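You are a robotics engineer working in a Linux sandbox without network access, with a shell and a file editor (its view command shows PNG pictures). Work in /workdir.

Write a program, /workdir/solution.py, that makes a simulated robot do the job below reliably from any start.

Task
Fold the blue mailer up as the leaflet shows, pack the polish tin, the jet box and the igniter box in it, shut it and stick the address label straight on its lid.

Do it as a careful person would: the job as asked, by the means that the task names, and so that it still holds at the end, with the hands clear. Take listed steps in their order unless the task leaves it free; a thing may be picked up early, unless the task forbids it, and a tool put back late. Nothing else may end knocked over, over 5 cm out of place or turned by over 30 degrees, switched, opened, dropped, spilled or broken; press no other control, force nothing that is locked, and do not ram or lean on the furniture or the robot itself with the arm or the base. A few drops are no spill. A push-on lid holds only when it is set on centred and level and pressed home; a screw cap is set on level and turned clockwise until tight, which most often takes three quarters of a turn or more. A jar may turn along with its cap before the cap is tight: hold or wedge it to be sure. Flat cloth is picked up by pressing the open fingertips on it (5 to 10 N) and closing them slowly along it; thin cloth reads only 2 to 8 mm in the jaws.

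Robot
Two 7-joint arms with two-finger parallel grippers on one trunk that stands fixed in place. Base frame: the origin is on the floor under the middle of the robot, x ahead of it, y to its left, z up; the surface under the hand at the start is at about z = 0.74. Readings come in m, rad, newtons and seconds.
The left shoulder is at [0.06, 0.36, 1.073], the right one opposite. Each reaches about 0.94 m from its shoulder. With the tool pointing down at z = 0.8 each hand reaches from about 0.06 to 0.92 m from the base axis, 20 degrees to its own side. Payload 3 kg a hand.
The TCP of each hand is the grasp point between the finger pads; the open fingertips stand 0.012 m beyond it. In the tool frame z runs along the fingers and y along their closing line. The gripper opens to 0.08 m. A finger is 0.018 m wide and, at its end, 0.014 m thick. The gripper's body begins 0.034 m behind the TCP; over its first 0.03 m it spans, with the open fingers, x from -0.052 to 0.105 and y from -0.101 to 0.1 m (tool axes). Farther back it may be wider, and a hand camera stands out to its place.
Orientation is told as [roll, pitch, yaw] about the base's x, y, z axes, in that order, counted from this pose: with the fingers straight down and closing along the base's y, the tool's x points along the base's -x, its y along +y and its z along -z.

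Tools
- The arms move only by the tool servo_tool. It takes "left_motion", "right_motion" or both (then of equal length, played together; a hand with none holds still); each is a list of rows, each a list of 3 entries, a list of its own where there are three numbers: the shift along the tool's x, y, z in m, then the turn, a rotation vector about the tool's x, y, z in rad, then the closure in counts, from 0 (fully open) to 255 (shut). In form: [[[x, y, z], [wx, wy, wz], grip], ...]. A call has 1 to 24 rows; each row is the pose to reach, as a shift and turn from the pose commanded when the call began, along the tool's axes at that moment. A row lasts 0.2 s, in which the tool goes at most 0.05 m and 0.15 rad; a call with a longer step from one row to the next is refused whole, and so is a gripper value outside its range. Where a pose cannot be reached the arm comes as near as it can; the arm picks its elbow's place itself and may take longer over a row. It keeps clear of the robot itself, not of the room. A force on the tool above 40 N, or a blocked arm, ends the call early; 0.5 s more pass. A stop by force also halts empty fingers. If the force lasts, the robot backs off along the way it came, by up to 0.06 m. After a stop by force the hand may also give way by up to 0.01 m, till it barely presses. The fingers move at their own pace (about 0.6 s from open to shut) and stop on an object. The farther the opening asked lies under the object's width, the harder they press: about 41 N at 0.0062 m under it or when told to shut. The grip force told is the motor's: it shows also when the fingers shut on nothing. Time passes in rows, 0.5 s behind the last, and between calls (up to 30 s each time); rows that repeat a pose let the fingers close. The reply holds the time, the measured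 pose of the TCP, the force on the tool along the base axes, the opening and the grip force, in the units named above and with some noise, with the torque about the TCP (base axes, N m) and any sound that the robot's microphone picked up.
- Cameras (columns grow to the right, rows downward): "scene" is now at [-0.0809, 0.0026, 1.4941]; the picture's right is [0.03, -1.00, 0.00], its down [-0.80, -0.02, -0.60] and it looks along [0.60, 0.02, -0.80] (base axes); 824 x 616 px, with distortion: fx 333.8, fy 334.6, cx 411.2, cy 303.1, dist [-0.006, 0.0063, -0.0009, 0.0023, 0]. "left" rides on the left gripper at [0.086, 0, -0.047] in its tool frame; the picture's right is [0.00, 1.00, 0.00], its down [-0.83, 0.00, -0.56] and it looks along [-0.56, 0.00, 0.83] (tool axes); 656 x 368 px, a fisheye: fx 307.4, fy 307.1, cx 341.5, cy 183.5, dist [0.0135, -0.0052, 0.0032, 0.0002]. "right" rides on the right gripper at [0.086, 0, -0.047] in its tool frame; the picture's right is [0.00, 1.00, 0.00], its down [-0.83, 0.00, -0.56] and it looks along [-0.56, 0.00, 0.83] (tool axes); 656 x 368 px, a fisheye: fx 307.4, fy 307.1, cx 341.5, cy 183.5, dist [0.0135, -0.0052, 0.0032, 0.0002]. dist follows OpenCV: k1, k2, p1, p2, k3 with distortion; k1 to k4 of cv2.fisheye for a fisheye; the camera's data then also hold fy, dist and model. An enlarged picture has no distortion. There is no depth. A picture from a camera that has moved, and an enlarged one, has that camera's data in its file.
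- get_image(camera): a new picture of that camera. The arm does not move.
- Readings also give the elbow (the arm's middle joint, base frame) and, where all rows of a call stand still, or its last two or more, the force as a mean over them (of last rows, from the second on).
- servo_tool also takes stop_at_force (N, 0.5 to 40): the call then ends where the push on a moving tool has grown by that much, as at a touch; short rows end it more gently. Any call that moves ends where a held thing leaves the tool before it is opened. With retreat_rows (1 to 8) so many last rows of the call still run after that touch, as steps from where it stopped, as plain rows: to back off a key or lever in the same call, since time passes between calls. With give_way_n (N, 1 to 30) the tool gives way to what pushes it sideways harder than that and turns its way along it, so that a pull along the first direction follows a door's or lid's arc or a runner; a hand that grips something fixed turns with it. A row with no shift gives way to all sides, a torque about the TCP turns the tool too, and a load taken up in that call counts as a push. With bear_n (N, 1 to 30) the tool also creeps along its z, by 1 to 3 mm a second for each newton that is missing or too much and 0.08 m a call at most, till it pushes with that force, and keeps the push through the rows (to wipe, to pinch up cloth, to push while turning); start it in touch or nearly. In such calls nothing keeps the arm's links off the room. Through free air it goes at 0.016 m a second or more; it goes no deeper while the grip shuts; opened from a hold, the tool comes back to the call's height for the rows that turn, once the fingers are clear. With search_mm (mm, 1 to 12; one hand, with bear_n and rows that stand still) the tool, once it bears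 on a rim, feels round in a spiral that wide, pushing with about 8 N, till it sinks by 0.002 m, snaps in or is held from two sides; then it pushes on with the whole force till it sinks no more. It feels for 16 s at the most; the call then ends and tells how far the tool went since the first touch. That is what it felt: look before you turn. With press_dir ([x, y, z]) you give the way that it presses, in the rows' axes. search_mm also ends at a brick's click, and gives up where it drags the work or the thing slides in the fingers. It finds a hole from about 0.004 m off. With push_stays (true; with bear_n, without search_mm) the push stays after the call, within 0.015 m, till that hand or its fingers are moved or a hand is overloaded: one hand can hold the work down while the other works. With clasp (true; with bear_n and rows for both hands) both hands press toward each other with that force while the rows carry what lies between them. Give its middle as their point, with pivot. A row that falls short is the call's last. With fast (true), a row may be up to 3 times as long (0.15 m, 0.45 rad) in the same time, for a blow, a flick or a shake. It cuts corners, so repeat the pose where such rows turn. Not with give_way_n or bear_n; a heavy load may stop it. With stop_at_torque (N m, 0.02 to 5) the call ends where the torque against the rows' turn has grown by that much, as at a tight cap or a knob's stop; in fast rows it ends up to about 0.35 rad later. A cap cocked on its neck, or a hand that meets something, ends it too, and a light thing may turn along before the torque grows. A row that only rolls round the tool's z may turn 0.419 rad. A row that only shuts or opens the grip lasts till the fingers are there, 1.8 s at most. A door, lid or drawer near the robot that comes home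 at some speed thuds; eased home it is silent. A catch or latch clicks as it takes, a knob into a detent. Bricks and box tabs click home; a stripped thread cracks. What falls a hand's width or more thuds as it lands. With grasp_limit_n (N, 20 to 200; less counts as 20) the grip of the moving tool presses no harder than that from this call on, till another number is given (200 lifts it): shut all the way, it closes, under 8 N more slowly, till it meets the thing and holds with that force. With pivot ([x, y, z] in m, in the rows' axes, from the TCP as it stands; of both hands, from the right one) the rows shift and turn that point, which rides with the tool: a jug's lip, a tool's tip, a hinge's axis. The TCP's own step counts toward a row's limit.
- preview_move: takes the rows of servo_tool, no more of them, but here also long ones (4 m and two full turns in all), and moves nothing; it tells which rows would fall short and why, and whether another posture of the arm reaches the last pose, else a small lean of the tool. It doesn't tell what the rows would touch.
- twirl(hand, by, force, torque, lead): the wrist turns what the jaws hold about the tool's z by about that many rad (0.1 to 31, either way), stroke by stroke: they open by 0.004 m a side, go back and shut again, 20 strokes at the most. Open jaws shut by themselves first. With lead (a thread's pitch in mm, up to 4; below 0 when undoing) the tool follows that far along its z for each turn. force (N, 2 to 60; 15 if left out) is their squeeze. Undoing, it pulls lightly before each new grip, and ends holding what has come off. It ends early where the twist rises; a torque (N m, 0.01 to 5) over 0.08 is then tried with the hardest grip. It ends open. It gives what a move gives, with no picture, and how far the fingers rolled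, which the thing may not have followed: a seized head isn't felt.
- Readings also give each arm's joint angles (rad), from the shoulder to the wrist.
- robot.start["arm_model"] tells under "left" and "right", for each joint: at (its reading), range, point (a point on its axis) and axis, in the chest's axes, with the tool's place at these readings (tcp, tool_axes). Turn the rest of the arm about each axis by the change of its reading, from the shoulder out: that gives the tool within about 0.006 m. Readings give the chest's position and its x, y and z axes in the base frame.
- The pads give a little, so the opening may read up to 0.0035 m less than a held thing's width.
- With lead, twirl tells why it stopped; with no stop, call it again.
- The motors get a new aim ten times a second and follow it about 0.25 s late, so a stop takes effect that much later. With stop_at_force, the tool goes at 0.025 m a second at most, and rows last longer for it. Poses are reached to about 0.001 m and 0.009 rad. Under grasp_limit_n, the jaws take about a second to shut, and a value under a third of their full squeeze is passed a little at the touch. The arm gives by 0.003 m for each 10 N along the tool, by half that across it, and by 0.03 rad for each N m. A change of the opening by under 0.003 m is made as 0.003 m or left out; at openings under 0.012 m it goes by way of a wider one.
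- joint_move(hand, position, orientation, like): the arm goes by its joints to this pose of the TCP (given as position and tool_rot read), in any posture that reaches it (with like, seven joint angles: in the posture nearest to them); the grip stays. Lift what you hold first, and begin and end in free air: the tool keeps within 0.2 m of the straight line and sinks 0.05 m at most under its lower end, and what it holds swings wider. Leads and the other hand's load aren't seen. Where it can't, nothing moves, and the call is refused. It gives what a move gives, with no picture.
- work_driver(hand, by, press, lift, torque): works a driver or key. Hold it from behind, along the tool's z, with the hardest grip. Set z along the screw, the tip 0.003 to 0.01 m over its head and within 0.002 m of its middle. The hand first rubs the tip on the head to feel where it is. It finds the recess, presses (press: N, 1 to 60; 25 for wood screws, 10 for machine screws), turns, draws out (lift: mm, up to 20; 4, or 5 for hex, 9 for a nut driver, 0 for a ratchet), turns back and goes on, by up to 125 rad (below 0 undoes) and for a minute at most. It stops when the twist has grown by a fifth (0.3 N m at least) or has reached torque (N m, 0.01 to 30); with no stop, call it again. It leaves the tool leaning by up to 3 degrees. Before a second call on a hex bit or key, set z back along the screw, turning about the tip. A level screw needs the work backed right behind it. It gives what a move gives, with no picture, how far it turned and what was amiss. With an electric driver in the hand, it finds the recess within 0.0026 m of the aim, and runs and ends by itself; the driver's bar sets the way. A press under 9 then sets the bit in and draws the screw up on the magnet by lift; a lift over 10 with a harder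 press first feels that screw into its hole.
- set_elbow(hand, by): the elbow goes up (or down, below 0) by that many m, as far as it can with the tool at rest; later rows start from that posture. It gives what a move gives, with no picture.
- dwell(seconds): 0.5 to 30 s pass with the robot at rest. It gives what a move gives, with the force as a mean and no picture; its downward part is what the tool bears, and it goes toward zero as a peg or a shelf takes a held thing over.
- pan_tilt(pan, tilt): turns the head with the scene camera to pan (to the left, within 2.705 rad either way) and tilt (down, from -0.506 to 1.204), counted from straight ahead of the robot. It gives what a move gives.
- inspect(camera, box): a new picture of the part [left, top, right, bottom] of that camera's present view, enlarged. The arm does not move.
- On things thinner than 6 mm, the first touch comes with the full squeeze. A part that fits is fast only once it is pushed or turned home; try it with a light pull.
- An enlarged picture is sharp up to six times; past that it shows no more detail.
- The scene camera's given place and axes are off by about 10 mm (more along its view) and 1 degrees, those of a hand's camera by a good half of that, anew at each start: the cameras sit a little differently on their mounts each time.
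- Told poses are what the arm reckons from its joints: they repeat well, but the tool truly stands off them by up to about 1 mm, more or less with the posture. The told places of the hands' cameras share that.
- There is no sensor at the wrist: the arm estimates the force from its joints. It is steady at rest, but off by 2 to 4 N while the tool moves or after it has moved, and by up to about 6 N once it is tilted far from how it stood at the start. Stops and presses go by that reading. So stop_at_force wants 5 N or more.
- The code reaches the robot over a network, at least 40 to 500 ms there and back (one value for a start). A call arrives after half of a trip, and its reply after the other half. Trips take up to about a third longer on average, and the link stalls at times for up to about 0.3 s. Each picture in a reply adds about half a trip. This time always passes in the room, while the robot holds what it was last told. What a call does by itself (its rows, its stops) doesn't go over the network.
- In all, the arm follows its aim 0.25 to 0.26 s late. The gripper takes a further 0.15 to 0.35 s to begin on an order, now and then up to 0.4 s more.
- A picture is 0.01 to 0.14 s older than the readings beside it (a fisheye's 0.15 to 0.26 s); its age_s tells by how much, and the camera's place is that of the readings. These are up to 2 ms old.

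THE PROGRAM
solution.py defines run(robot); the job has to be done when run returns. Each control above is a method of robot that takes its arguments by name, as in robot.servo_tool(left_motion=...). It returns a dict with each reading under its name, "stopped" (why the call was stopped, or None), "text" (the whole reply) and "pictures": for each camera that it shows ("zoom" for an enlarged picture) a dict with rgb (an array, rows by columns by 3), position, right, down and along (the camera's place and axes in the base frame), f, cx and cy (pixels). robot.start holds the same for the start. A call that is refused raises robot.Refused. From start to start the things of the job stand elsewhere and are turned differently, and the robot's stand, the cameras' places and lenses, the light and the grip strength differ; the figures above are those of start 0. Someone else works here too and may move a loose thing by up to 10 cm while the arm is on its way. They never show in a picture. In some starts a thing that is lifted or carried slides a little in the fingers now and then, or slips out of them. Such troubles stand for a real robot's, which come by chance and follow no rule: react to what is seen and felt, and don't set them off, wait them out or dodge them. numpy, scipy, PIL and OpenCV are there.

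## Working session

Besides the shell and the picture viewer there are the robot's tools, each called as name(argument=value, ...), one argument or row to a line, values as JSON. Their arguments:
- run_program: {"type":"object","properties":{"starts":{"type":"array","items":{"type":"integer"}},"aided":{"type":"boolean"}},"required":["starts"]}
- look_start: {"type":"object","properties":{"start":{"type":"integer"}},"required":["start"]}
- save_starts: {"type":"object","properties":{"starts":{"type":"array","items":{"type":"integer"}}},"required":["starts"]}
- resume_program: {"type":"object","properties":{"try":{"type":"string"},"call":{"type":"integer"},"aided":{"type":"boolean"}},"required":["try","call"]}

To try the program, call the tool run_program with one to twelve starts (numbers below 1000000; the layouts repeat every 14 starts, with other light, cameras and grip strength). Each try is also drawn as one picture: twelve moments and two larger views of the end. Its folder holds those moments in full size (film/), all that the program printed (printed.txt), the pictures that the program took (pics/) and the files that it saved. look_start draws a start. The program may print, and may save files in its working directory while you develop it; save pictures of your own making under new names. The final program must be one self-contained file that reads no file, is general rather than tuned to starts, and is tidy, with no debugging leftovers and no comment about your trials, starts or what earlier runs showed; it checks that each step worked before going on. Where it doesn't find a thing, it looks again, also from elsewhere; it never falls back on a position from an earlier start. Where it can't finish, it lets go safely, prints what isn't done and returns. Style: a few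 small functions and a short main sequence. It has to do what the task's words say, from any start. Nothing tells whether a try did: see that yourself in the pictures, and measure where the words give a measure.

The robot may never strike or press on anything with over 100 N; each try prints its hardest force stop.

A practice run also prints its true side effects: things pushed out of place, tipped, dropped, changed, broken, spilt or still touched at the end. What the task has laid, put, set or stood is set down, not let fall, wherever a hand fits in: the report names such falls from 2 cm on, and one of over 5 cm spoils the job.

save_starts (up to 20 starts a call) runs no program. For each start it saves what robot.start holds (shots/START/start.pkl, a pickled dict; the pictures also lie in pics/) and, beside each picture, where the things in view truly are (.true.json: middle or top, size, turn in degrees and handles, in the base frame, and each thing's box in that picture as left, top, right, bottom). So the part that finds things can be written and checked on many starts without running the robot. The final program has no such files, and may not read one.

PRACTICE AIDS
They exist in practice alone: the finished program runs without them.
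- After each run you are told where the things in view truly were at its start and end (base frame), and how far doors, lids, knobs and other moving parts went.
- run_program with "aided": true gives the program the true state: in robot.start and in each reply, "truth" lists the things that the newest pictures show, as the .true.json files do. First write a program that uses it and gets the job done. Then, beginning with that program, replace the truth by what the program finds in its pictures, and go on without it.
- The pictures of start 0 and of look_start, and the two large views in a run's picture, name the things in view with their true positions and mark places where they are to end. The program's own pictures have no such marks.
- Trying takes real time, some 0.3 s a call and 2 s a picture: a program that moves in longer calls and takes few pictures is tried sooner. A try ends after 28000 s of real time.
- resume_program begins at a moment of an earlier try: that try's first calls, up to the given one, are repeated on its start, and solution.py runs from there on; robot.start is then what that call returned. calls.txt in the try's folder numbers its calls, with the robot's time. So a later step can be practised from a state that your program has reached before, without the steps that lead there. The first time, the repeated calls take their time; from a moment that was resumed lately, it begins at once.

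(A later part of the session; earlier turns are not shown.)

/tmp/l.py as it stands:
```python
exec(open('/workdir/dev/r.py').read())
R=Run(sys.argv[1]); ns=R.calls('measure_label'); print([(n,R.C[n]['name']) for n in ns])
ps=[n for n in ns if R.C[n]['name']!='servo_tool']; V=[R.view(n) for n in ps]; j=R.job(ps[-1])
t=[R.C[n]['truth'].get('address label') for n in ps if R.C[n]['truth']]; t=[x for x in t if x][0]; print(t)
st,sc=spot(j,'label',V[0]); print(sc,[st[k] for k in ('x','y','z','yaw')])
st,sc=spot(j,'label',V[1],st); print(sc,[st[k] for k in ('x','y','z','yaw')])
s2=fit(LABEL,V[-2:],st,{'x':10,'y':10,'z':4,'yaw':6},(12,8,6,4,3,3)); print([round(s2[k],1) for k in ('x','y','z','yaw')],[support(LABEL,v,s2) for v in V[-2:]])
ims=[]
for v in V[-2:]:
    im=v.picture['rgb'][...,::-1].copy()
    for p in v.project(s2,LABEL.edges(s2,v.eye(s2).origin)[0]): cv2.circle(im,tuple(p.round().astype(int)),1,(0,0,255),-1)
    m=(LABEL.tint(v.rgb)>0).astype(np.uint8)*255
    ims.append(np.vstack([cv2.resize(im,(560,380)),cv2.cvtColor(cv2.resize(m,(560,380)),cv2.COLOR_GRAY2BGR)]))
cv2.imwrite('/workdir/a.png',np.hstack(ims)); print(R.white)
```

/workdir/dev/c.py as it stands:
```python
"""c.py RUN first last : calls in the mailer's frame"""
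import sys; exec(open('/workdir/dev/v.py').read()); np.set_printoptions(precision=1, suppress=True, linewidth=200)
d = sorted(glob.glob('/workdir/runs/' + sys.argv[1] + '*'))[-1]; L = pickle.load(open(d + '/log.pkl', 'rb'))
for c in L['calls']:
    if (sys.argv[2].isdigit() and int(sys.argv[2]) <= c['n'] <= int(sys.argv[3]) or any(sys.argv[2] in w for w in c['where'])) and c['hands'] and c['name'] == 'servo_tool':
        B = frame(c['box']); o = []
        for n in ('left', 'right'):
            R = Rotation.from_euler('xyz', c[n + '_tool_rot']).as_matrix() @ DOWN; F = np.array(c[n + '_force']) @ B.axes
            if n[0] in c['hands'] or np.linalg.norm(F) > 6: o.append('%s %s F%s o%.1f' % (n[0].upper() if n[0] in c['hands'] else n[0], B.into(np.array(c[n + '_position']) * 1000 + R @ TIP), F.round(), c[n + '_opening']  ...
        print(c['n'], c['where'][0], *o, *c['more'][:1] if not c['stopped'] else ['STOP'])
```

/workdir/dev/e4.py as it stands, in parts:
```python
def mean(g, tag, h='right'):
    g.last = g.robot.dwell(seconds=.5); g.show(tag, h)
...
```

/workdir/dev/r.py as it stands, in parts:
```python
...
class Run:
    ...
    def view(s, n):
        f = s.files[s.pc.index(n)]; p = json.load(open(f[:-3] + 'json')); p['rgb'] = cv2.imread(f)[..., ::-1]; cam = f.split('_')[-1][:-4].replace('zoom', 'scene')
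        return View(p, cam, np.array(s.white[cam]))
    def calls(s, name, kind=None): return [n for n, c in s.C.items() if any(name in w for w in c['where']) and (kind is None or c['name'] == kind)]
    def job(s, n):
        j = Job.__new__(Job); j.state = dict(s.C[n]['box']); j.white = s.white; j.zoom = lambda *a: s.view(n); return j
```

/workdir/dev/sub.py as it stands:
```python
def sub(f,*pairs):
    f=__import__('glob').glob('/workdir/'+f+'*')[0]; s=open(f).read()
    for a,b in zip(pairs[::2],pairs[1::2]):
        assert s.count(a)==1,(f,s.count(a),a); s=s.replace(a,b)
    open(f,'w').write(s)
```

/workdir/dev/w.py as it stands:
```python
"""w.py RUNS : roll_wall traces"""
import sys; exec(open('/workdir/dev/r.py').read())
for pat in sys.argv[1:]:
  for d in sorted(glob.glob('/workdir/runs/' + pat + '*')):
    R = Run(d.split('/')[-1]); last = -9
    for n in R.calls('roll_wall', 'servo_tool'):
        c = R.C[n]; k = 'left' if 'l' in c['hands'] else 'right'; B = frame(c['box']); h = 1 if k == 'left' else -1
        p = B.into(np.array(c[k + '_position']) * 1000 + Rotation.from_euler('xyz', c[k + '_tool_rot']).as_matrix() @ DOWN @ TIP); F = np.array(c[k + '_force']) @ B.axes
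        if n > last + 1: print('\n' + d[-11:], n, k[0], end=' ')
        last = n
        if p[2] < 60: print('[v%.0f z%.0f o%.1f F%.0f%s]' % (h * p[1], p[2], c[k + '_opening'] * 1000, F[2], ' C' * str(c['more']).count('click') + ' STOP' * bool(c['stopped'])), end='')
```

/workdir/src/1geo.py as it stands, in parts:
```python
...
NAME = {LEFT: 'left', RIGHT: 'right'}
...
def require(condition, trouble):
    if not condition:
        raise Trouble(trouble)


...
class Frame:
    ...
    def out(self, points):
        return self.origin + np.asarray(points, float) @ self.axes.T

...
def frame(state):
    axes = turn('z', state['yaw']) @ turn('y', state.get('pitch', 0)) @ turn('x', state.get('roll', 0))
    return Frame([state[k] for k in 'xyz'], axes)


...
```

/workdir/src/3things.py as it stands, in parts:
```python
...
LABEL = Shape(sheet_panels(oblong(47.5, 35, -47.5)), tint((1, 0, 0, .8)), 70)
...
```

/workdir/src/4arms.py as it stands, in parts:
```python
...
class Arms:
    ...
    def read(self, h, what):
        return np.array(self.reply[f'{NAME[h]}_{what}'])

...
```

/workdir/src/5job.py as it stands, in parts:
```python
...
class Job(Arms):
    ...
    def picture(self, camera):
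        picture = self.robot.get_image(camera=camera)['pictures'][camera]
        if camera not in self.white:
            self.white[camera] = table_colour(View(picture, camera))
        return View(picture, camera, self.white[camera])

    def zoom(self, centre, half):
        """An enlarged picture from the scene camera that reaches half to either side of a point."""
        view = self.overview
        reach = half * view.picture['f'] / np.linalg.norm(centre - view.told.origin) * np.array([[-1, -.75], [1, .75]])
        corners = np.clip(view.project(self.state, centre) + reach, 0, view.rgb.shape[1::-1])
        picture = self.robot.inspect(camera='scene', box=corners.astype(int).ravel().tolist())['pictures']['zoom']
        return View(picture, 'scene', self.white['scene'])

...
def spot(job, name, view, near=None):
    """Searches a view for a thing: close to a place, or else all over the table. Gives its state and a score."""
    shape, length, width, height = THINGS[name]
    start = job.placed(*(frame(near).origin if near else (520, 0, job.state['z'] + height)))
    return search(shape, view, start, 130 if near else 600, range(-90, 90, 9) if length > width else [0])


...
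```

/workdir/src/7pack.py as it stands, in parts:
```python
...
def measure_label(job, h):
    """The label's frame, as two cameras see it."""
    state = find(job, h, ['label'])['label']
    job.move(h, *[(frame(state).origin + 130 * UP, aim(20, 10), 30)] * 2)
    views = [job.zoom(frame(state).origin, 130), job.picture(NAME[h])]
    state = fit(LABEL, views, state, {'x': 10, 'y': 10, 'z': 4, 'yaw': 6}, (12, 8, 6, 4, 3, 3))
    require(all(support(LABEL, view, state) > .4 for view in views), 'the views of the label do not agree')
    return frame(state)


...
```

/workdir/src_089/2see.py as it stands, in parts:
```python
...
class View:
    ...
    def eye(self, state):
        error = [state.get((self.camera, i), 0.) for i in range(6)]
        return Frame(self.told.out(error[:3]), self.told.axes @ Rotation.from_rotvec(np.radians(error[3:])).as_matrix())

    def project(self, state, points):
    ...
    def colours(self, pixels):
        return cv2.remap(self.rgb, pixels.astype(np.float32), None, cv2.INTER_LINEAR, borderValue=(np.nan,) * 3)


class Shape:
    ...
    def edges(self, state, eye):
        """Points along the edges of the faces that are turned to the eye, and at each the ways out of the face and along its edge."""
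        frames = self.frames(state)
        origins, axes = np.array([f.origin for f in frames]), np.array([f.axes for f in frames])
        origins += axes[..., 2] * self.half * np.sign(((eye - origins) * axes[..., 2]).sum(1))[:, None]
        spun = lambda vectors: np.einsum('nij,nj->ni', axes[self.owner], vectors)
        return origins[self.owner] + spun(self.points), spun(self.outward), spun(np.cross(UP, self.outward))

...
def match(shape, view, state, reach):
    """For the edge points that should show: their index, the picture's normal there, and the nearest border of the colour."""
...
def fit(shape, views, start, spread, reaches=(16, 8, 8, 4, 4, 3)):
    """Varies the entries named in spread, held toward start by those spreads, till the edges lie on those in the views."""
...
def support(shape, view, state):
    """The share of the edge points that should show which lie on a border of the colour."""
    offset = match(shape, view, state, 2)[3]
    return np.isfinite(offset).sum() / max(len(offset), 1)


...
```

View /workdir/a.png

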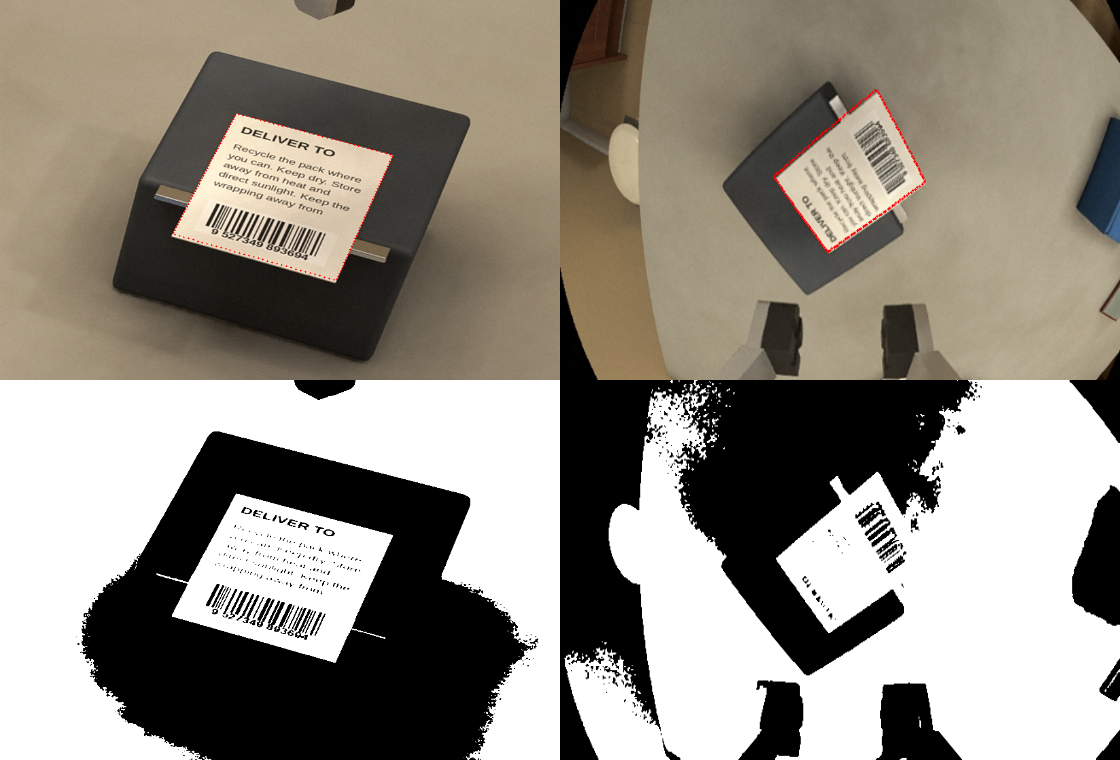

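```bash
cd /workdir; cat >> /tmp/l.py <<'E'
for v in V[-2:]:
    i,ac,b,off=match(LABEL,v,s2,6); o=LABEL.outward[i]
    print([(d, np.round(np.nanpercentile(off[(o[:,:2]@d)>.9],[10,50,90]),1).tolist(), round(np.isfinite(off[(o[:,:2]@d)>.9]).mean(),2)) for d in ((1,0),(-1,0),(0,1),(0,-1))])
    g=frame(s2).out([(u,w,0) for u in range(-44,45,4) for w in (-33,33)]); print(np.percentile(v.colours(v.project(s2,g)[None])[0],[10,50,90],axis=0).round(2).tolist())
print({k:round(x,1) for k,x in s2.items() if k[0] in('scene','right')})
s3=fit(LABEL,V[-2:],s2,{'x':10,'y':10,'z':4,'yaw':6,'pitch':3,'roll':3},(12,8,6,4,3,3)); print([round(s3[k],1) for k in ('x','y','z','yaw','pitch','roll')],[support(LABEL,v,s3) for v in V[-2:]])
for v in V[-2:]:
    s3=fit(LABEL,[v],{**s2,'z':815},{'x':10,'y':10,'yaw':6},(12,8,6,4,3,3)); print([round(s3[k],1) for k in ('x','y','z','yaw')],support(LABEL,v,s3))
E
python3 /tmp/l.py 096 2>&1 | tail -8 | sed 's/np.float64//g'
```

```text
[((1, 0), [-0.1, -0.1, 0.1], (1.0)), ((-1, 0), [4.1, 4.2, 4.3], (1.0)), ((0, 1), [0.2, 0.4, 0.6], (0.98)), ((0, -1), [0.3, 0.4, 0.6], (1.0))]
[[1.24, 1.25, 1.29], [1.36, 1.39, 1.44], [1.46, 1.54, 1.62]]
[((1, 0), [-0.1, -0.0, 0.1], (0.97)), ((-1, 0), [-0.4, -0.2, 1.1], (0.54)), ((0, 1), [2.1, 2.2, 2.4], (0.69)), ((0, -1), [-2.9, -2.8, -2.5], (0.94))]
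[[0.84, 0.85, 0.88], [1.17, 1.19, 1.26], [1.39, 1.44, 1.51]]
{('scene', 0): 1.3, ('scene', 1): -2.6, ('scene', 2): 14.1, ('scene', 3): -1.1, ('scene', 4): -0.8, ('scene', 5): 0.6, ('right', 0): 4.6, ('right', 1): -0.3, ('right', 2): 6.5, ('right', 3): 0.1, ('right', 4): -0.5, ('right', 5): -0.0}
[(612.5), (-428.8), (815.8), (-35.6), (-1.0), (0.1)] [(0.9698795180722891), (0.3192771084337349)]
[(612.5), (-428.8), 815, (-35.6)] 0.7590361445783133
[(614.3), (-427.6), 815, (-35.6)] 0.7530120481927711
```

```bash
cd /workdir; python3 - <<'E'
exec(open('dev/sub.py').read())
sub('src/7','''    """The label's frame, as two cameras see it."""''','''    """The label's frame, as the hand's camera sees it from close above."""''',
'''    views = [job.zoom(frame(state).origin, 130), job.picture(NAME[h])]
    state = fit(LABEL, views, state, {'x': 10, 'y': 10, 'z': 4, 'yaw': 6}, (12, 8, 6, 4, 3, 3))
    require(all(support(LABEL, view, state) > .4 for view in views), 'the views of the label do not agree')
''','''    view = job.picture(NAME[h])
    state = fit(LABEL, [view], state, {'x': 10, 'y': 10, 'z': 4, 'yaw': 6}, (16, 12, 8, 6, 4, 3, 3))
    require(support(LABEL, view, state) > .4, 'the label is not where it seemed to be')
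''')
E
./build resume=096_start15:18
```

```text
resume 096_start15 call 374
```

resume_program(
  try="096_start15",
  call=374,
  aided=true,
)

```text
start 15: the program ran to its end; ended at 722 s after 47 calls; force stops 0; side effects: none; picture: runs/097_start15/film.png
truly, at the start (base frame, m): blue mailer middle [0.515, -0.117, 0.741], turned -92.0 degrees; polish tin middle [0.501, 0.329, 0.757], turned -176.0 degrees; blue mailer inside top [0.519, -0.117, 0.743], turned -92.0 degrees; jet box middle [0.485, 0.219, 0.757], turned 97.0 degrees; igniter box middle [0.569, 0.267, 0.757], turned -100.0 degrees; address label middle [0.614, -0.428, 0.815], turned -126.0 degrees; blue mailer right outer wall middle [0.511, -0.247, 0.741], turned to 0.0 degrees (shut 90.0, open 0.0); blue mailer right front ear middle [0.42, -0.237, 0.741], turned to -0.0 degrees (shut 90.0, open 0.0); blue mailer right wall top middle [0.51, -0.282, 0.741], turned to 0.0 degrees (shut 90.0, open 0.0); blue mailer front wall middle [0.422, -0.114, 0.741], turned to 0.0 degrees (shut 90.0, open 0.0); blue mailer left inner wall middle [0.521, 0.082, 0.741], turned to 0.0 degrees (shut 90.0, open 0.0); spares board middle [0.576, 0.266, 0.744], turned -96.0 degrees; blue mailer right back ear middle [0.603, -0.242, 0.741], turned to 0.0 degrees (shut 90.0, open 0.0); blue mailer right inner wall middle [0.509, -0.316, 0.741], turned to 0.0 degrees (shut 90.0, open 0.0); blue mailer back wall middle [0.608, -0.12, 0.741], turned to -0.0 degrees (shut 90.0, open 0.0); blue mailer left wall top middle [0.52, 0.048, 0.741], turned to 0.0 degrees (shut 90.0, open 0.0)
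truly, at the end (base frame, m): blue mailer middle [0.497, 0.001, 0.741], turned -88.0 degrees; polish tin middle [0.495, 0.045, 0.751], turned -146.0 degrees; blue mailer inside top [0.501, 0.001, 0.743], turned -88.0 degrees; jet box middle [0.493, -0.05, 0.751], turned -178.0 degrees; igniter box middle [0.498, -0.006, 0.751], turned 1.0 degrees; address label middle [0.494, -0.02, 0.804], turned -86.0 degrees; label feeder middle [0.642, -0.448, 0.777], turned -125.0 degrees; spares board middle [0.576, 0.266, 0.744], turned -96.0 degrees; blue mailer left wall top middle [0.494, 0.096, 0.805], turned to 90.3 degrees (shut 90.0, open 0.0); blue mailer right wall top middle [0.499, -0.094, 0.805], turned to 89.7 degrees (shut 90.0, open 0.0); blue mailer left outer wall middle [0.494, 0.099, 0.773], turned to 89.6 degrees (shut 90.0, open 0.0); blue mailer left front ear middle [0.46, 0.095, 0.772], turned to 89.5 degrees (shut 90.0, open 0.0); blue mailer right front ear middle [0.465, -0.095, 0.772], turned to 89.5 degrees (shut 90.0, open 0.0); blue mailer right outer wall middle [0.499, -0.098, 0.773], turned to 89.6 degrees (shut 90.0, open 0.0); blue mailer left inner wall middle [0.494, 0.092, 0.773], turned to 89.0 degrees (shut 90.0, open 0.0); blue mailer left lid wing middle [0.495, 0.086, 0.779], turned to 95.4 degrees (shut 90.0, open 0.0)
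truly, parts that move: blue mailer right outer wall turns from 90 (shut) to 0 (open) degrees: 0 at the start, 0 to 89.6 on the way, 89.6 at the end; blue mailer right front ear turns from 90 (shut) to 0 (open) degrees: -0 at the start, -0 to 89.5 on the way, 89.5 at the end; blue mailer right wall top turns from 90 (shut) to 0 (open) degrees: 0 at the start, 0 to 89.9 on the way, 89.7 at the end; blue mailer front wall turns from 90 (shut) to 0 (open) degrees: 0 at the start, 0 to 89.5 on the way, 89.4 at the end; blue mailer left inner wall turns from 90 (shut) to 0 (open) degrees: 0 at the start, 0 to 89 on the way, 89 at the end; blue mailer right back ear turns from 90 (shut) to 0 (open) degrees: 0 at the start, 0 to 0 on the way, 0 at the end; blue mailer right inner wall turns from 90 (shut) to 0 (open) degrees: 0 at the start, 0 to 89.6 on the way, 89.6 at the end; blue mailer back wall turns from 90 (shut) to 0 (open) degrees: -0 at the start, -0 to 91.2 on the way, 90.7 at the end

 #18@374 label [ 107. -432.   76.] -36.9 ['err', [-0.3, 0.2, 1.6], np.float64(0.4)] (498 1 1) ; label [ -5. -21.  67.] 2.2 ['err', [-1.2, 0.1, 3.2], np.float64(-0.5)]The mailer is folded, packed, shut and labelled.
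```

```bash
cd /workdir; ./build tries
```

```text
(no output)
```

run_program(
  starts=[14,16,17,19],
  aided=true,
)

```text
start 14: the program ran to its end; ended at 805 s after 375 calls; force stops 0; side effects: none; picture: runs/098_start14/film.png
truly, at the start (base frame, m): blue mailer middle [0.424, 0.026, 0.741], turned -85.0 degrees; polish tin middle [0.383, 0.353, 0.757], turned -48.0 degrees; blue mailer inside top [0.428, 0.027, 0.743], turned -85.0 degrees; jet box middle [0.42, 0.427, 0.757], turned 4.0 degrees; igniter box middle [0.484, 0.385, 0.757], turned -91.0 degrees; address label middle [0.516, -0.352, 0.815], turned -70.0 degrees; spares board middle [0.492, 0.386, 0.744], turned -87.0 degrees; blue mailer right outer wall middle [0.435, -0.103, 0.741], turned to 0.0 degrees (shut 90.0, open 0.0); blue mailer right front ear middle [0.343, -0.103, 0.741], turned to -0.0 degrees (shut 90.0, open 0.0); blue mailer front wall middle [0.332, 0.019, 0.741], turned to 0.0 degrees (shut 90.0, open 0.0); blue mailer right wall top middle [0.438, -0.138, 0.741], turned to 0.0 degrees (shut 90.0, open 0.0); blue mailer right back ear middle [0.526, -0.088, 0.741], turned to 0.0 degrees (shut 90.0, open 0.0); blue mailer back wall middle [0.517, 0.034, 0.741], turned to -0.0 degrees (shut 90.0, open 0.0); blue mailer right inner wall middle [0.44, -0.172, 0.741], turned to 0.0 degrees (shut 90.0, open 0.0); blue mailer left outer wall middle [0.414, 0.156, 0.741], turned to 0.0 degrees (shut 90.0, open 0.0); blue mailer left front ear middle [0.323, 0.141, 0.741], turned to -0.0 degrees (shut 90.0, open 0.0)
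truly, at the end (base frame, m): blue mailer middle [0.491, 0.0, 0.741], turned -88.0 degrees; polish tin middle [0.484, 0.043, 0.751], turned -17.0 degrees; blue mailer inside top [0.495, 0.0, 0.743], turned -88.0 degrees; jet box middle [0.487, -0.053, 0.751], turned 2.0 degrees; igniter box middle [0.485, -0.009, 0.751], turned 2.0 degrees; address label middle [0.516, -0.352, 0.815], turned -70.0 degrees; spares board middle [0.492, 0.386, 0.744], turned -87.0 degrees; blue mailer left front ear middle [0.453, 0.094, 0.772], turned to 89.5 degrees (shut 90.0, open 0.0); blue mailer left wall top middle [0.487, 0.095, 0.805], turned to 88.1 degrees (shut 90.0, open 0.0); blue mailer front wall middle [0.429, -0.003, 0.773], turned to 89.3 degrees (shut 90.0, open 0.0); blue mailer tuck flap middle [0.432, -0.002, 0.772], turned to 88.3 degrees (shut 90.0, open 0.0); blue mailer left outer wall middle [0.487, 0.098, 0.773], turned to 89.6 degrees (shut 90.0, open 0.0); blue mailer left inner wall middle [0.488, 0.091, 0.774], turned to 91.3 degrees (shut 90.0, open 0.0); blue mailer left lid wing middle [0.488, 0.083, 0.779], turned to 98.3 degrees (shut 90.0, open 0.0); blue mailer lid middle [0.491, 0.0, 0.802], turned to 91.3 degrees (shut 90.0, open 0.0)
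truly, parts that move: blue mailer right outer wall turns from 90 (shut) to 0 (open) degrees: 0 at the start, -0.1 to 90.2 on the way, 89.6 at the end; blue mailer right front ear turns from 90 (shut) to 0 (open) degrees: -0 at the start, -32.1 to 170.5 on the way, 89.5 at the end; blue mailer front wall turns from 90 (shut) to 0 (open) degrees: 0 at the start, 0 to 149.7 on the way, 89.3 at the end; blue mailer right wall top turns from 90 (shut) to 0 (open) degrees: 0 at the start, -0.9 to 98.1 on the way, 87.6 at the end; blue mailer right back ear turns from 90 (shut) to 0 (open) degrees: 0 at the start, 0 to 172 on the way, 89.6 at the end; blue mailer back wall turns from 90 (shut) to 0 (open) degrees: -0 at the start, -0 to 91.2 on the way, 91 at the end; blue mailer right inner wall turns from 90 (shut) to 0 (open) degrees: 0 at the start, 0 to 107.3 on the way, 91.8 at the end; blue mailer left outer wall turns from 90 (shut) to 0 (open) degrees: 0 at the start, -0.2 to 90.4 on the way, 89.6 at the end
ld_tuck:968', 'shut:978'] stopped in row 5 (left hand): the held thing left the tool; the commanded p
  ;
 #18@338  SHORT 341 ['measure_label:998', 'measure_label:1200'] right at [-332.  202.  227.] for [-398.  338.  205.] [ 0.59  0.27  0.82  2.1  -0.09  0.93  1.1 ] , tilt: [0.0, 0.915]
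    right hand would fall short: row 2, 3, 4, 5, 6 (row 2: the arm would meet the other arm; short by 0.039 m and 0.0 rad; no clear posture reaches the last pose from here)
Trouble: the right hand fell short
  SHORT 348 ['let_go:1090'] right at [-330.  202.  245.] for [-323.  204.  296.] [ 0.57  0.23  0.83  2.08 -0.06  0.97  1.08] , tilt: [0.0, 0.915]
    right hand would fall short: row 2, 3, 4, 5, 6 (row 2: the arm would meet the other arm; short by 0.01 m and 0.0 rad; no clear posture reaches the last pose from here; it does with the tool turned by [-0.227, 0.105, 0.017] rad about the base axes)
  ;  SHORT 354 ['measure_label:998', 'measure_label:1200'] right at [-335.  208.  225.] for [-392.  332.  205.] [ 0.61  0.3   0.81  2.07 -0.11  0.95  1.12] , tilt: [0.0, 0.915]
    right hand would fall short: row 2, 3, 4, 5, 6 (row 2: the arm would meet the other arm; short by 0.022 m and 0.0 rad; no clear posture reaches the last pose from here)
Trouble: the right hand fell short
  SHORT 361 ['let_go:1090'] right at [-333.  209.  235.] for [-325.  212.  294.] [ 0.6   0.28  0.81  2.05 -0.09  0.97  1.1 ] , tilt: [0.0, 0.915]
    right hand would fall short: row 2, 3, 4, 5, 6, 7 (row 2: the arm would meet the other arm; short by 0.01 m and 0.0 rad; no clear posture reaches the last pose from here; it does with the tool turned by [-0.087, 0.244, 0.0] rad about the base axes)
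  LW=93/98;  SHORT 367 ['measure_label:998', 'measure_label:1200'] right at [-337.  210.  225.] for [-394.  332.  205.] [ 0.59  0.31  0.83  2.07 -0.13  0.94  1.14] , tilt: [0.0, 0.915]
    right hand would fall short: row 2, 3, 4, 5, 6 (row 2: the arm would meet the other arm; short by 0.019 m and 0.0 rad; no clear posture reaches the last pose from here)
Trouble: the right hand fell short
  SHORT 374 ['let_go:1090'] right at [-334.  211.  236.] for [-328.  214.  294.] [ 0.58  0.29  0.84  2.06 -0.11  0.96  1.13] , tilt: [0.0, 0.915]
    right hand would fall short: row 2, 3, 4, 5, 6, 7 (row 2: the arm would meet the other arm; short by 0.009 m and 0.0 rad; no clear posture reaches the last pose from here; it does with the tool turned by [-0.087, 0.244, 0.0] rad about the base axes)
Not done: stick the label on

start 16: the program ran to its end; ended at 528 s after 258 calls; force stops 4, the hardest at 41 N; side effects: none; picture: runs/098_start16/film.png
truly, at the start (base frame, m): blue mailer middle [0.477, -0.056, 0.741], turned -94.0 degrees; polish tin middle [0.433, 0.24, 0.757], turned 110.0 degrees; blue mailer inside top [0.481, -0.056, 0.743], turned -94.0 degrees; jet box middle [0.424, 0.323, 0.757], turned 46.0 degrees; igniter box middle [0.515, 0.28, 0.757], turned -92.0 degrees; address label middle [0.531, -0.451, 0.815], turned -61.0 degrees; spares board middle [0.523, 0.28, 0.744], turned -88.0 degrees; blue mailer right lid wing middle [0.655, -0.178, 0.741], turned to 0.0 degrees (shut 90.0, open 0.0); blue mailer left inner wall middle [0.49, 0.143, 0.741], turned to 0.0 degrees (shut 90.0, open 0.0); blue mailer right back ear middle [0.56, -0.184, 0.741], turned to 0.0 degrees (shut 90.0, open 0.0); blue mailer lid middle [0.661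, -0.068, 0.741], turned to -0.0 degrees (shut 90.0, open 0.0); blue mailer left wall top middle [0.488, 0.109, 0.741], turned to 0.0 degrees (shut 90.0, open 0.0); blue mailer back wall middle [0.57, -0.062, 0.741], turned to -0.0 degrees (shut 90.0, open 0.0); blue mailer tuck flap middle [0.749, -0.074, 0.741], turned to -0.0 degrees (shut 90.0, open 0.0); blue mailer left outer wall middle [0.486, 0.074, 0.741], turned to 0.0 degrees (shut 90.0, open 0.0); blue mailer right outer wall middle [0.468, -0.185, 0.741], turned to 0.0 degrees (shut 90.0, open 0.0)
truly, at the end (base frame, m): blue mailer middle [0.481, -0.041, 0.741], turned -87.0 degrees; polish tin middle [0.433, 0.24, 0.757], turned 110.0 degrees; blue mailer inside top [0.485, -0.041, 0.743], turned -87.0 degrees; jet box middle [0.424, 0.323, 0.757], turned 46.0 degrees; igniter box middle [0.515, 0.28, 0.757], turned -92.0 degrees; address label middle [0.531, -0.451, 0.815], turned -61.0 degrees; label feeder middle [0.562, -0.434, 0.777], turned -61.0 degrees; spares board middle [0.523, 0.28, 0.744], turned -88.0 degrees; blue mailer right inner wall middle [0.492, -0.24, 0.743], turned to 0.7 degrees (shut 90.0, open 0.0); blue mailer right lid wing middle [0.608, -0.145, 0.85], turned to 0.4 degrees (shut 90.0, open 0.0); blue mailer right wall top middle [0.49, -0.205, 0.742], turned to -0.4 degrees (shut 90.0, open 0.0); blue mailer right front ear middle [0.45, -0.138, 0.774], turned to 89.1 degrees (shut 90.0, open 0.0); blue mailer right outer wall middle [0.488, -0.171, 0.742], turned to 0.6 degrees (shut 90.0, open 0.0); blue mailer right back ear middle [0.539, -0.133, 0.781], turned to 88.8 degrees (shut 90.0, open 0.0); blue mailer left inner wall middle [0.475, 0.084, 0.813], turned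 to 36.2 degrees (shut 90.0, open 0.0); blue mailer left wall top middle [0.474, 0.105, 0.786], turned to 53.6 degrees (shut 90.0, open 0.0)
truly, parts that move: blue mailer right lid wing turns from 90 (shut) to 0 (open) degrees: 0 at the start, 0 to 0.5 on the way, 0.4 at the end; blue mailer left inner wall turns from 90 (shut) to 0 (open) degrees: 0 at the start, 0 to 111.1 on the way, 36.2 at the end; blue mailer right back ear turns from 90 (shut) to 0 (open) degrees: 0 at the start, 0 to 171.8 on the way, 88.8 at the end; blue mailer lid turns from 90 (shut) to 0 (open) degrees: -0 at the start, -0.7 to 11.2 on the way, 2 at the end; blue mailer left wall top turns from 90 (shut) to 0 (open) degrees: 0 at the start, -0.6 to 90.5 on the way, 53.6 at the end; blue mailer back wall turns from 90 (shut) to 0 (open) degrees: -0 at the start, -0 to 85.9 on the way, 60.3 at the end; blue mailer tuck flap turns from 90 (shut) to 0 (open) degrees: -0 at the start, -1.4 to 5.7 on the way, 1.3 at the end; blue mailer left outer wall turns from 90 (shut) to 0 (open) degrees: 0 at the start, 0 to 90.3 on the way, 41 at the end

 #0@0 (478 -56 -4)  #1@18   FW33; #2@37  STOP 58 ['crease_back:643'] stopped in row 6 (left hand): the force on the tool passed its limit at 40 
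Trouble: stopped in row 6 (left hand): the force on the tool passed its limit at 40 N (the readings are from after the stop); the commanded pose is now the measured one
 (498 -29 0) ERR -5.0 -0.2 z0.3 y0.1 ; (500 -34 4)  FW51 BW27; #3@95   BW61; #4@109   BW44 RBE90; #5@125   BW44 LBE92;
 #6@140   LFE-13 RFE-13 FW86; #7@154   FW85 LFE91; #8@169  ERR 1.7 -0.1 z0.3 y0.4  FW86 RFE91; #9@183  STOP 205 ['latch_wall:803', 'fold_side:818'] stopped in row 11 (left hand): the force on the tool passed its limit at 40
Trouble: stopped in row 11 (left hand): the force on the tool passed its limit at 40 N (the readings are from after the stop); the commanded pose is now the measured one
 (502 -28 3) ERR 1.7 -0.2 z0.3 y-0.3 LWT=0/46 LIW=0/61;  STOP 234 ['roll_wall:792', 'fold_side:817'] stopped in row 14 (left hand): the force on the tool passed its limit at 41
Trouble: stopped in row 14 (left hand): the force on the tool passed its limit at 41 N (the readings are from after the stop); the commanded pose is now the measured one
 (483 -42 3) ERR 2.1 -0.8 z0.3 y0.0 LIW=0/36 LWT=0/54;  STOP 250 ['press:399', 'hold:555'] stopped in row 3 (left hand): the force on the tool passed its limit at 40 
Trouble: stopped in row 3 (left hand): the force on the tool passed its limit at 40 N (the readings are from after the stop); the commanded pose is now the measured one
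Not done: fold the left side wall, fold the right side wall, set the mailer clear of the items, pack the polish tin, pack the jet box, pack the igniter box, set the mailer clear of the label feeder, fold the left wing in, shut the lid, stick the label on

start 17: the program ran to its end; ended at 444 s after 213 calls; force stops 3, the hardest at 40 N; side effects: none; picture: runs/098_start17/film.png
truly, at the start (base frame, m): blue mailer middle [0.466, -0.048, 0.741], turned -91.0 degrees; polish tin middle [0.626, 0.303, 0.757], turned -100.0 degrees; blue mailer inside top [0.47, -0.049, 0.743], turned -91.0 degrees; jet box middle [0.435, 0.309, 0.757], turned 17.0 degrees; igniter box middle [0.547, 0.316, 0.757], turned -104.0 degrees; address label middle [0.534, -0.364, 0.815], turned -124.0 degrees; spares board middle [0.555, 0.315, 0.744], turned -100.0 degrees; blue mailer right lid wing middle [0.649, -0.162, 0.741], turned to 0.0 degrees (shut 90.0, open 0.0); blue mailer right back ear middle [0.555, -0.173, 0.741], turned to 0.0 degrees (shut 90.0, open 0.0); blue mailer back wall middle [0.559, -0.05, 0.741], turned to -0.0 degrees (shut 90.0, open 0.0); blue mailer lid middle [0.65, -0.052, 0.741], turned to -0.0 degrees (shut 90.0, open 0.0); blue mailer right outer wall middle [0.463, -0.178, 0.741], turned to 0.0 degrees (shut 90.0, open 0.0); blue mailer right wall top middle [0.463, -0.213, 0.741], turned to 0.0 degrees (shut 90.0, open 0.0); label feeder middle [0.563, -0.384, 0.777], turned -124.0 degrees; blue mailer left inner wall middle [0.469, 0.151, 0.741], turned to 0.0 degrees (shut 90.0, open 0.0); blue mailer right inner wall middle [0.462, -0.248, 0.741], turned to 0.0 degrees (shut 90.0, open 0.0)
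truly, at the end (base frame, m): blue mailer middle [0.498, 0.0, 0.741], turned -92.0 degrees; polish tin middle [0.626, 0.303, 0.757], turned -100.0 degrees; blue mailer inside top [0.502, 0.0, 0.743], turned -92.0 degrees; jet box middle [0.435, 0.309, 0.757], turned 17.0 degrees; igniter box middle [0.547, 0.316, 0.757], turned -104.0 degrees; address label middle [0.534, -0.364, 0.815], turned -124.0 degrees; label feeder middle [0.563, -0.384, 0.777], turned -124.0 degrees; spares board middle [0.555, 0.315, 0.744], turned -100.0 degrees; blue mailer left wall top middle [0.502, 0.138, 0.794], turned to 50.4 degrees (shut 90.0, open 0.0); blue mailer right inner wall middle [0.493, -0.199, 0.742], turned to 0.7 degrees (shut 90.0, open 0.0); blue mailer right lid wing middle [0.612, -0.113, 0.853], turned to 0.5 degrees (shut 90.0, open 0.0); blue mailer left inner wall middle [0.501, 0.108, 0.807], turned to 60.0 degrees (shut 90.0, open 0.0); blue mailer left lid wing middle [0.618, 0.107, 0.852], turned to 0.1 degrees (shut 90.0, open 0.0); blue mailer right wall top middle [0.494, -0.165, 0.742], turned to -0.4 degrees (shut 90.0, open 0.0); blue mailer left outer wall middle [0.502, 0.118, 0.766], turned to 50.6 degrees (shut 90.0, open 0.0); blue mailer left front ear middle [0.465, 0.096, 0.773], turned to 89.3 degrees (shut 90.0, open 0.0)
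truly, parts that move: blue mailer right lid wing turns from 90 (shut) to 0 (open) degrees: 0 at the start, 0 to 0.6 on the way, 0.5 at the end; blue mailer right back ear turns from 90 (shut) to 0 (open) degrees: 0 at the start, 0 to 171.8 on the way, 90.9 at the end; blue mailer back wall turns from 90 (shut) to 0 (open) degrees: -0 at the start, -0 to 85.7 on the way, 61.9 at the end; blue mailer lid turns from 90 (shut) to 0 (open) degrees: -0 at the start, -0.3 to 12.2 on the way, 3.5 at the end; blue mailer right outer wall turns from 90 (shut) to 0 (open) degrees: 0 at the start, -0.2 to 1.3 on the way, 0.1 at the end; blue mailer right wall top turns from 90 (shut) to 0 (open) degrees: 0 at the start, -0.9 to 0 on the way, -0.4 at the end; blue mailer left inner wall turns from 90 (shut) to 0 (open) degrees: 0 at the start, 0 to 110.4 on the way, 60 at the end; blue mailer right inner wall turns from 90 (shut) to 0 (open) degrees: 0 at the start, 0 to 1 on the way, 0.7 at the end

 #0@0 (466 -48 -1)  #1@18   FW33; #2@38 (495 1 1)  FW51 BW26; #3@64  ERR 1.7 -0.1 z-0.5 y-0.1  BW63; #4@78   BW46 RBE91; #5@93   BW46 LBE91;
 #6@108   LFE-19 RFE-19 FW87; #7@122  ERR 1.7 0.7 z-0.5 y0.2  FW88 LFE90; #8@138  ERR 1.8 0.3 z-0.5 y-0.5  FW86 RFE92; #9@153  STOP 173 ['latch_wall:803', 'fold_side:818'] stopped in row 11 (left hand): the force on the tool passed its limit at 40
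Trouble: stopped in row 11 (left hand): the force on the tool passed its limit at 40 N (the readings are from after the stop); the commanded pose is now the measured one
  LWT=0/72 LW=0/89;  STOP 189 ['press:399', 'hold:555'] stopped in row 3 (left hand): the force on the tool passed its limit at 40 
Trouble: stopped in row 3 (left hand): the force on the tool passed its limit at 40 N (the readings are from after the stop); the commanded pose is now the measured one
  LWT=0/72 LW=0/89;  STOP 205 ['push_lid:661', 'raise_lid:744'] stopped in row 15 (right hand): the force on the tool passed its limit at 4
Trouble: stopped in row 15 (right hand): the force on the tool passed its limit at 40 N (the readings are from after the stop); the commanded pose is now the measured one
Not done: fold the left side wall, fold the right side wall, set the mailer clear of the items, pack the polish tin, pack the jet box, pack the igniter box, set the mailer clear of the label feeder, fold the left wing in, shut the lid, stick the label on

start 19: the program ran to its end; ended at 814 s after 395 calls; force stops 0; side effects: none; picture: runs/098_start19/film.png
truly, at the start (base frame, m): blue mailer middle [0.423, 0.025, 0.741], turned -96.0 degrees; polish tin middle [0.56, 0.352, 0.757], turned -97.0 degrees; blue mailer inside top [0.427, 0.024, 0.743], turned -96.0 degrees; jet box middle [0.377, 0.367, 0.757], turned 27.0 degrees; igniter box middle [0.481, 0.362, 0.757], turned -101.0 degrees; address label middle [0.508, -0.302, 0.815], turned -103.0 degrees; spares board middle [0.489, 0.361, 0.744], turned -97.0 degrees; blue mailer right lid wing middle [0.595, -0.106, 0.741], turned to 0.0 degrees (shut 90.0, open 0.0); blue mailer right back ear middle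 [0.5, -0.107, 0.741], turned to 0.0 degrees (shut 90.0, open 0.0); label feeder middle [0.542, -0.31, 0.777], turned -103.0 degrees; blue mailer left inner wall middle [0.445, 0.223, 0.741], turned to 0.0 degrees (shut 90.0, open 0.0); blue mailer right outer wall middle [0.408, -0.104, 0.741], turned to 0.0 degrees (shut 90.0, open 0.0); blue mailer right wall top middle [0.404, -0.139, 0.741], turned to 0.0 degrees (shut 90.0, open 0.0); blue mailer lid middle [0.606, 0.004, 0.741], turned to -0.0 degrees (shut 90.0, open 0.0); blue mailer back wall middle [0.515, 0.014, 0.741], turned to -0.0 degrees (shut 90.0, open 0.0); blue mailer right inner wall middle [0.401, -0.173, 0.741], turned to 0.0 degrees (shut 90.0, open 0.0)
truly, at the end (base frame, m): blue mailer middle [0.496, 0.002, 0.741], turned -89.0 degrees; polish tin middle [0.493, 0.043, 0.751], turned -67.0 degrees; blue mailer inside top [0.5, 0.002, 0.743], turned -89.0 degrees; jet box middle [0.494, -0.049, 0.751], turned 1.0 degrees; igniter box middle [0.494, -0.005, 0.751], turned 1.0 degrees; address label middle [0.508, -0.302, 0.815], turned -103.0 degrees; label feeder middle [0.542, -0.31, 0.777], turned -103.0 degrees; spares board middle [0.489, 0.361, 0.744], turned -97.0 degrees; blue mailer left wall top middle [0.495, 0.097, 0.805], turned to 86.9 degrees (shut 90.0, open 0.0); blue mailer right wall top middle [0.497, -0.093, 0.805], turned to 89.1 degrees (shut 90.0, open 0.0); blue mailer left outer wall middle [0.495, 0.1, 0.773], turned to 89.6 degrees (shut 90.0, open 0.0); blue mailer left inner wall middle [0.495, 0.093, 0.774], turned to 92.4 degrees (shut 90.0, open 0.0); blue mailer right outer wall middle [0.497, -0.097, 0.773], turned to 89.6 degrees (shut 90.0, open 0.0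); blue mailer left lid wing middle [0.495, 0.084, 0.779], turned to 101.2 degrees (shut 90.0, open 0.0); blue mailer right inner wall middle [0.497, -0.09, 0.774], turned to 90.3 degrees (shut 90.0, open 0.0); blue mailer right lid wing middle [0.497, -0.08, 0.779], turned to 103.2 degrees (shut 90.0, open 0.0)
truly, parts that move: blue mailer right lid wing turns from 90 (shut) to 0 (open) degrees: 0 at the start, 0 to 172 on the way, 103.2 at the end; blue mailer right back ear turns from 90 (shut) to 0 (open) degrees: 0 at the start, -0.4 to 172 on the way, 89.6 at the end; blue mailer left inner wall turns from 90 (shut) to 0 (open) degrees: 0 at the start, 0 to 111.2 on the way, 92.4 at the end; blue mailer right outer wall turns from 90 (shut) to 0 (open) degrees: 0 at the start, -0.1 to 90.4 on the way, 89.6 at the end; blue mailer right wall top turns from 90 (shut) to 0 (open) degrees: 0 at the start, -1 to 98.1 on the way, 89.1 at the end; blue mailer lid turns from 90 (shut) to 0 (open) degrees: -0 at the start, -0.7 to 91.2 on the way, 91.2 at the end; blue mailer back wall turns from 90 (shut) to 0 (open) degrees: -0 at the start, -0 to 91.2 on the way, 91.2 at the end; blue mailer right inner wall turns from 90 (shut) to 0 (open) degrees: 0 at the start, 0 to 109.5 on the way, 90.3 at the end

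 #0@0 (422 25 -6)  #1@18   FW31; #2@37 (470 27 -8)  FW51 BW26; #3@63   BW62; #4@78   BW44 RBE93; #5@93   BW44 LBE92;
 #6@108   LFE-15 RFE-15 FW87; #7@122   FW85 LFE92; #8@138   FW85 RFE93; #9@153   BW90; #10@183   BW90; #11@205 (493 0 2) ;
 #12@218  ; #13@240  ; #14@260  ; #15@280 #16@281  LW=81/98 LW81;Trouble: the left wing stands at 81 degrees only
  LW=81/98;   LW101; #17@325  STOP 341 ['fold_tuck:968', 'shut:978'] stopped in row 5 (left hand): the held thing left the tool; the commanded p
  ;
 #18@352Trouble: the label is not where it seemed to be
  ;  SHORT 370 ['measure_label:998', 'measure_label:1200'] right at [-249. -354.  258.] for [-412. -324.  205.] [-0.87 -1.72  0.91  3.03  0.83  1.83 -1.15] , tilt: [0.019, 0.935]
    right hand would fall short: row 2, 3, 4, 5, 6, 7 (row 2: joint 2, 4 at its end (1 is at the shoulder); short by 0.02 m and 0.0 rad; no clear posture reaches the last pose from here)
Trouble: the right hand fell short
  ;  SHORT 385 ['measure_label:998', 'measure_label:1200'] right at [-250. -353.  257.] for [-413. -322.  205.] [-0.86 -1.72  0.91  3.03  0.83  1.83 -1.15] , tilt: [0.019, 0.935]
    right hand would fall short: row 1, 2, 3, 4, 5, 6 (row 1: joint 2, 4 at its end (1 is at the shoulder); short by 0.018 m and 0.0 rad; no clear posture reaches the last pose from here)
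Trouble: the right hand fell short
Not done: stick the label on
```

```bash
cd /workdir; sed -i "s/R.calls('roll_wall', 'servo_tool')/R.calls('roll_wall', 'servo_tool') + R.calls('latch_wall', 'servo_tool')/; s/for n in \(R.calls.*'servo_tool')\):/for n in sorted(\1):/" dev/w.py; python3 dev/w.py 098; echo; python3 dev/c.py 098_start16 50 58;  python3 dev/c.py 098_start17 169 173; head -c 600 runs/098_start14/printed.txt
```

```text
098_start14 171 l [v87 z28 o30.2 F4][v94 z26 o9.0 F7][v94 z20 o13.0 F19 C C]
098_start14 205 r [v86 z27 o29.9 F4][v93 z26 o9.0 F11][v94 z19 o13.0 F19 C C]
098_start16 201 l [v86 z28 o30.0 F1][v94 z26 o9.0 F7][v94 z21 o13.3 F21][v95 z24 o8.9 F-0][v94 z22 o17.2 F-0 STOP]
098_start16 234 l [v92 z59 o44.0 F5 STOP]
098_start17 171 l [v86 z28 o30.2 F3][v94 z26 o9.0 F8][v94 z22 o14.0 F3 STOP]
098_start19 171 l [v86 z29 o30.1 F2][v93 z28 o9.0 F9][v95 z22 o13.0 F27][v96 z25 o8.8 F3][v94 z21 o13.3 F21 C C]
098_start19 195 r [v87 z26 o29.9 F-0][v95 z25 o9.0 F4][v95 z20 o13.0 F21 C C]
169 lift_side:776 L [-25.6 191.9  87.1] F[-1.  2.  2.] o0.0 R [ 63.9 -49.5 206.1] F[ 1.  1. 11.] o2.9
170 lift_side:777 L [-24.8 108.  117.1] F[-1.  3.  1.] o0.0 r [ 63.4 -49.5 206.1] F[ 1.  1. 12.] o2.9
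171 roll_wall:792 L [-24.6  85.5  28.1] F[-0.  2.  3.] o30.2 r [ 63.3 -48.5 206.1] F[ 2.  2. 12.] o2.5
172 latch_wall:801 L [-24.3  93.7  26.1] F[-0.  4.  8.] o9.0 r [ 63.2 -49.3 206. ] F[ 1. -1. 11.] o2.9
173 latch_wall:803 L [-25.1  93.8  22.3] F[ 1. -3.  3.] o14.0 STOP

 #0@0 (424 26 4)  #1@19   FW33; #2@38 (492 23 2)  FW50 BW26; #3@64   BW63; #4@78   BW44 RBE92; #5@93   BW44 LBE92;
 #6@108   LFE-13 RFE-13 FW86; #7@122   FW84 LFE94; #8@138   FW84 RFE93; #9@153   BW89; #10@181 (477 6 -5) ;   BW90; #11@215 (490 -1 2) ;
 #12@228  ; #13@250  ; #14@271  ; #15@291 #16@292  STOP 301 ['squeeze_wing:929', 'fold_wing:942'] stopped in row 3 (left hand): the held thing left the tool; the commanded p
  LW=93/98 LW93; #17@310  STOP 318 ['squeeze_wing:928', 'shut:974'] stopped in row 9 (right hand): the held thing left the tool; the commanded 
  STOP 327 ['fold_tuck:968', Traceback (most recent call last):
  File "/workdir/dev/c.py", line 6, in <module>
    B = frame(c['box']); o = []
  File "/workdir/src/1geo.py", line 78, in frame
    axes = turn('z', state['yaw']) @ turn('y', state.get('pitch', 0)) @ turn('x', state.get('roll', 0))
                     ~~~~~^^^^^^^
KeyError: 'yaw'
```

```bash
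cd /workdir; sed -i "s/ and c\['hands'\] and c\['name'\] == 'servo_tool'/ and c['hands'] and 'yaw' in c['box']/" dev/c.py; python3 dev/c.py 098_start16 52 58 2>&1 | tail -8; sed -n 643p runs/098_start16/solution.py 2>/dev/null || sed -n 643p solution.py; python3 - <<'E'
exec(open('/workdir/dev/r.py').read())
for r in ('098_start14','098_start16','098_start17','098_start19','092_start15','092_start18','092_start20','092_start22'):
    R=Run(r)
    for n in R.calls('crease_back','servo_tool'):
        c=R.C[n]
        if len(c['where'])==1 and len(next(iter(c['rows'].values())))>19: print(r,n,c['where'],len(next(iter(c['rows'].values()))),c['left_force'],c['right_force'],c['stopped'] and c['stopped'][:30])
E
```

```text
52 hold:553 R [ 77.7 -73.6  13.2] F[ 1. -0. -1.] o0.0
53 hold:554 R [ 77.7 -73.6   7.6] F[ 0. -0.  3.] o0.0
54 press:399 R [ 77.5 -73.4   6.7] F[-6. -3. 18.] o0.0
55 crease_back:640 L [-27.1  80.1 119.8] F[ 2.  1. -4.] o2.7 r [ 79.7 -73.5   6.8] F[-2. -2. 18.] o0.0
56 let_off:402 R [ 87.5 -73.5  26.2] F[ 1.  0. -1.] o0.0
57 crease_back:642 R [ 130.6 -270.6  129.5] F[1. 1. 2.] o0.0
58 crease_back:643 L [-61.6  80.6  42.9] F[-1.  1. -0.] o2.7 STOP
    job.move(h, *[at(a) for a in range(30, -1, -6)])
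098_start14 56 ['crease_back:640'] 21 [-1.5, 1.9, 17.7] [2.5, -3.2, 0.8] None
098_start16 55 ['crease_back:640'] 21 [1.6, 0.6, -4.3] [-2.1, -1.7, 18.3] None
098_start16 87 ['crease_back:640'] 21 [-3.3, 4.5, 19.2] [5.0, -0.1, -0.9] None
098_start17 56 ['crease_back:640'] 21 [2.8, -0.2, -1.1] [-2.8, -3.5, 19.6] None
098_start19 55 ['crease_back:640'] 21 [-0.9, 1.0, 18.8] [2.1, 3.4, -3.0] None
092_start15 55 ['crease_back:639'] 21 [1.3, 0.5, 0.5] [-1.9, -1.1, 18.4] None
092_start18 56 ['crease_back:639'] 21 [-4.4, -0.1, 17.9] [2.9, 1.4, -0.4] None
092_start20 55 ['crease_back:639'] 21 [-1.5, 0.7, 17.7] [1.3, 0.4, -0.8] None
092_start22 55 ['crease_back:639'] 21 [0.3, -3.6, -1.2] [-3.0, -0.7, 18.3] None
```

```bash
cd /workdir; cat > /tmp/ls.py <<'E'
exec(open('/workdir/dev/r.py').read())
ims=[]
for r in ('098_start14','098_start19'):
    R=Run(r); n=R.calls('measure_label','inspect')[0]; v=R.view(n); j=R.job(n); im=v.picture['rgb'][...,::-1].copy()
    st,sc=spot(j,'label',v); print(r,sc,[round(st[k]) for k in ('x','y','yaw')])
    for p in v.project(st,LABEL.edges(st,v.eye(st).origin)[0]): cv2.circle(im,tuple(p.round().astype(int)),1,(0,0,255),-1)
    ims.append(im)
cv2.imwrite('/workdir/a.png',cv2.resize(np.hstack(ims),None,fx=.85,fy=.85,interpolation=cv2.INTER_AREA))
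E
python3 /tmp/ls.py
```

```text
098_start14 0.6561316 [156, 404, 27]
098_start19 0.60146797 [163, -408, -18]
```

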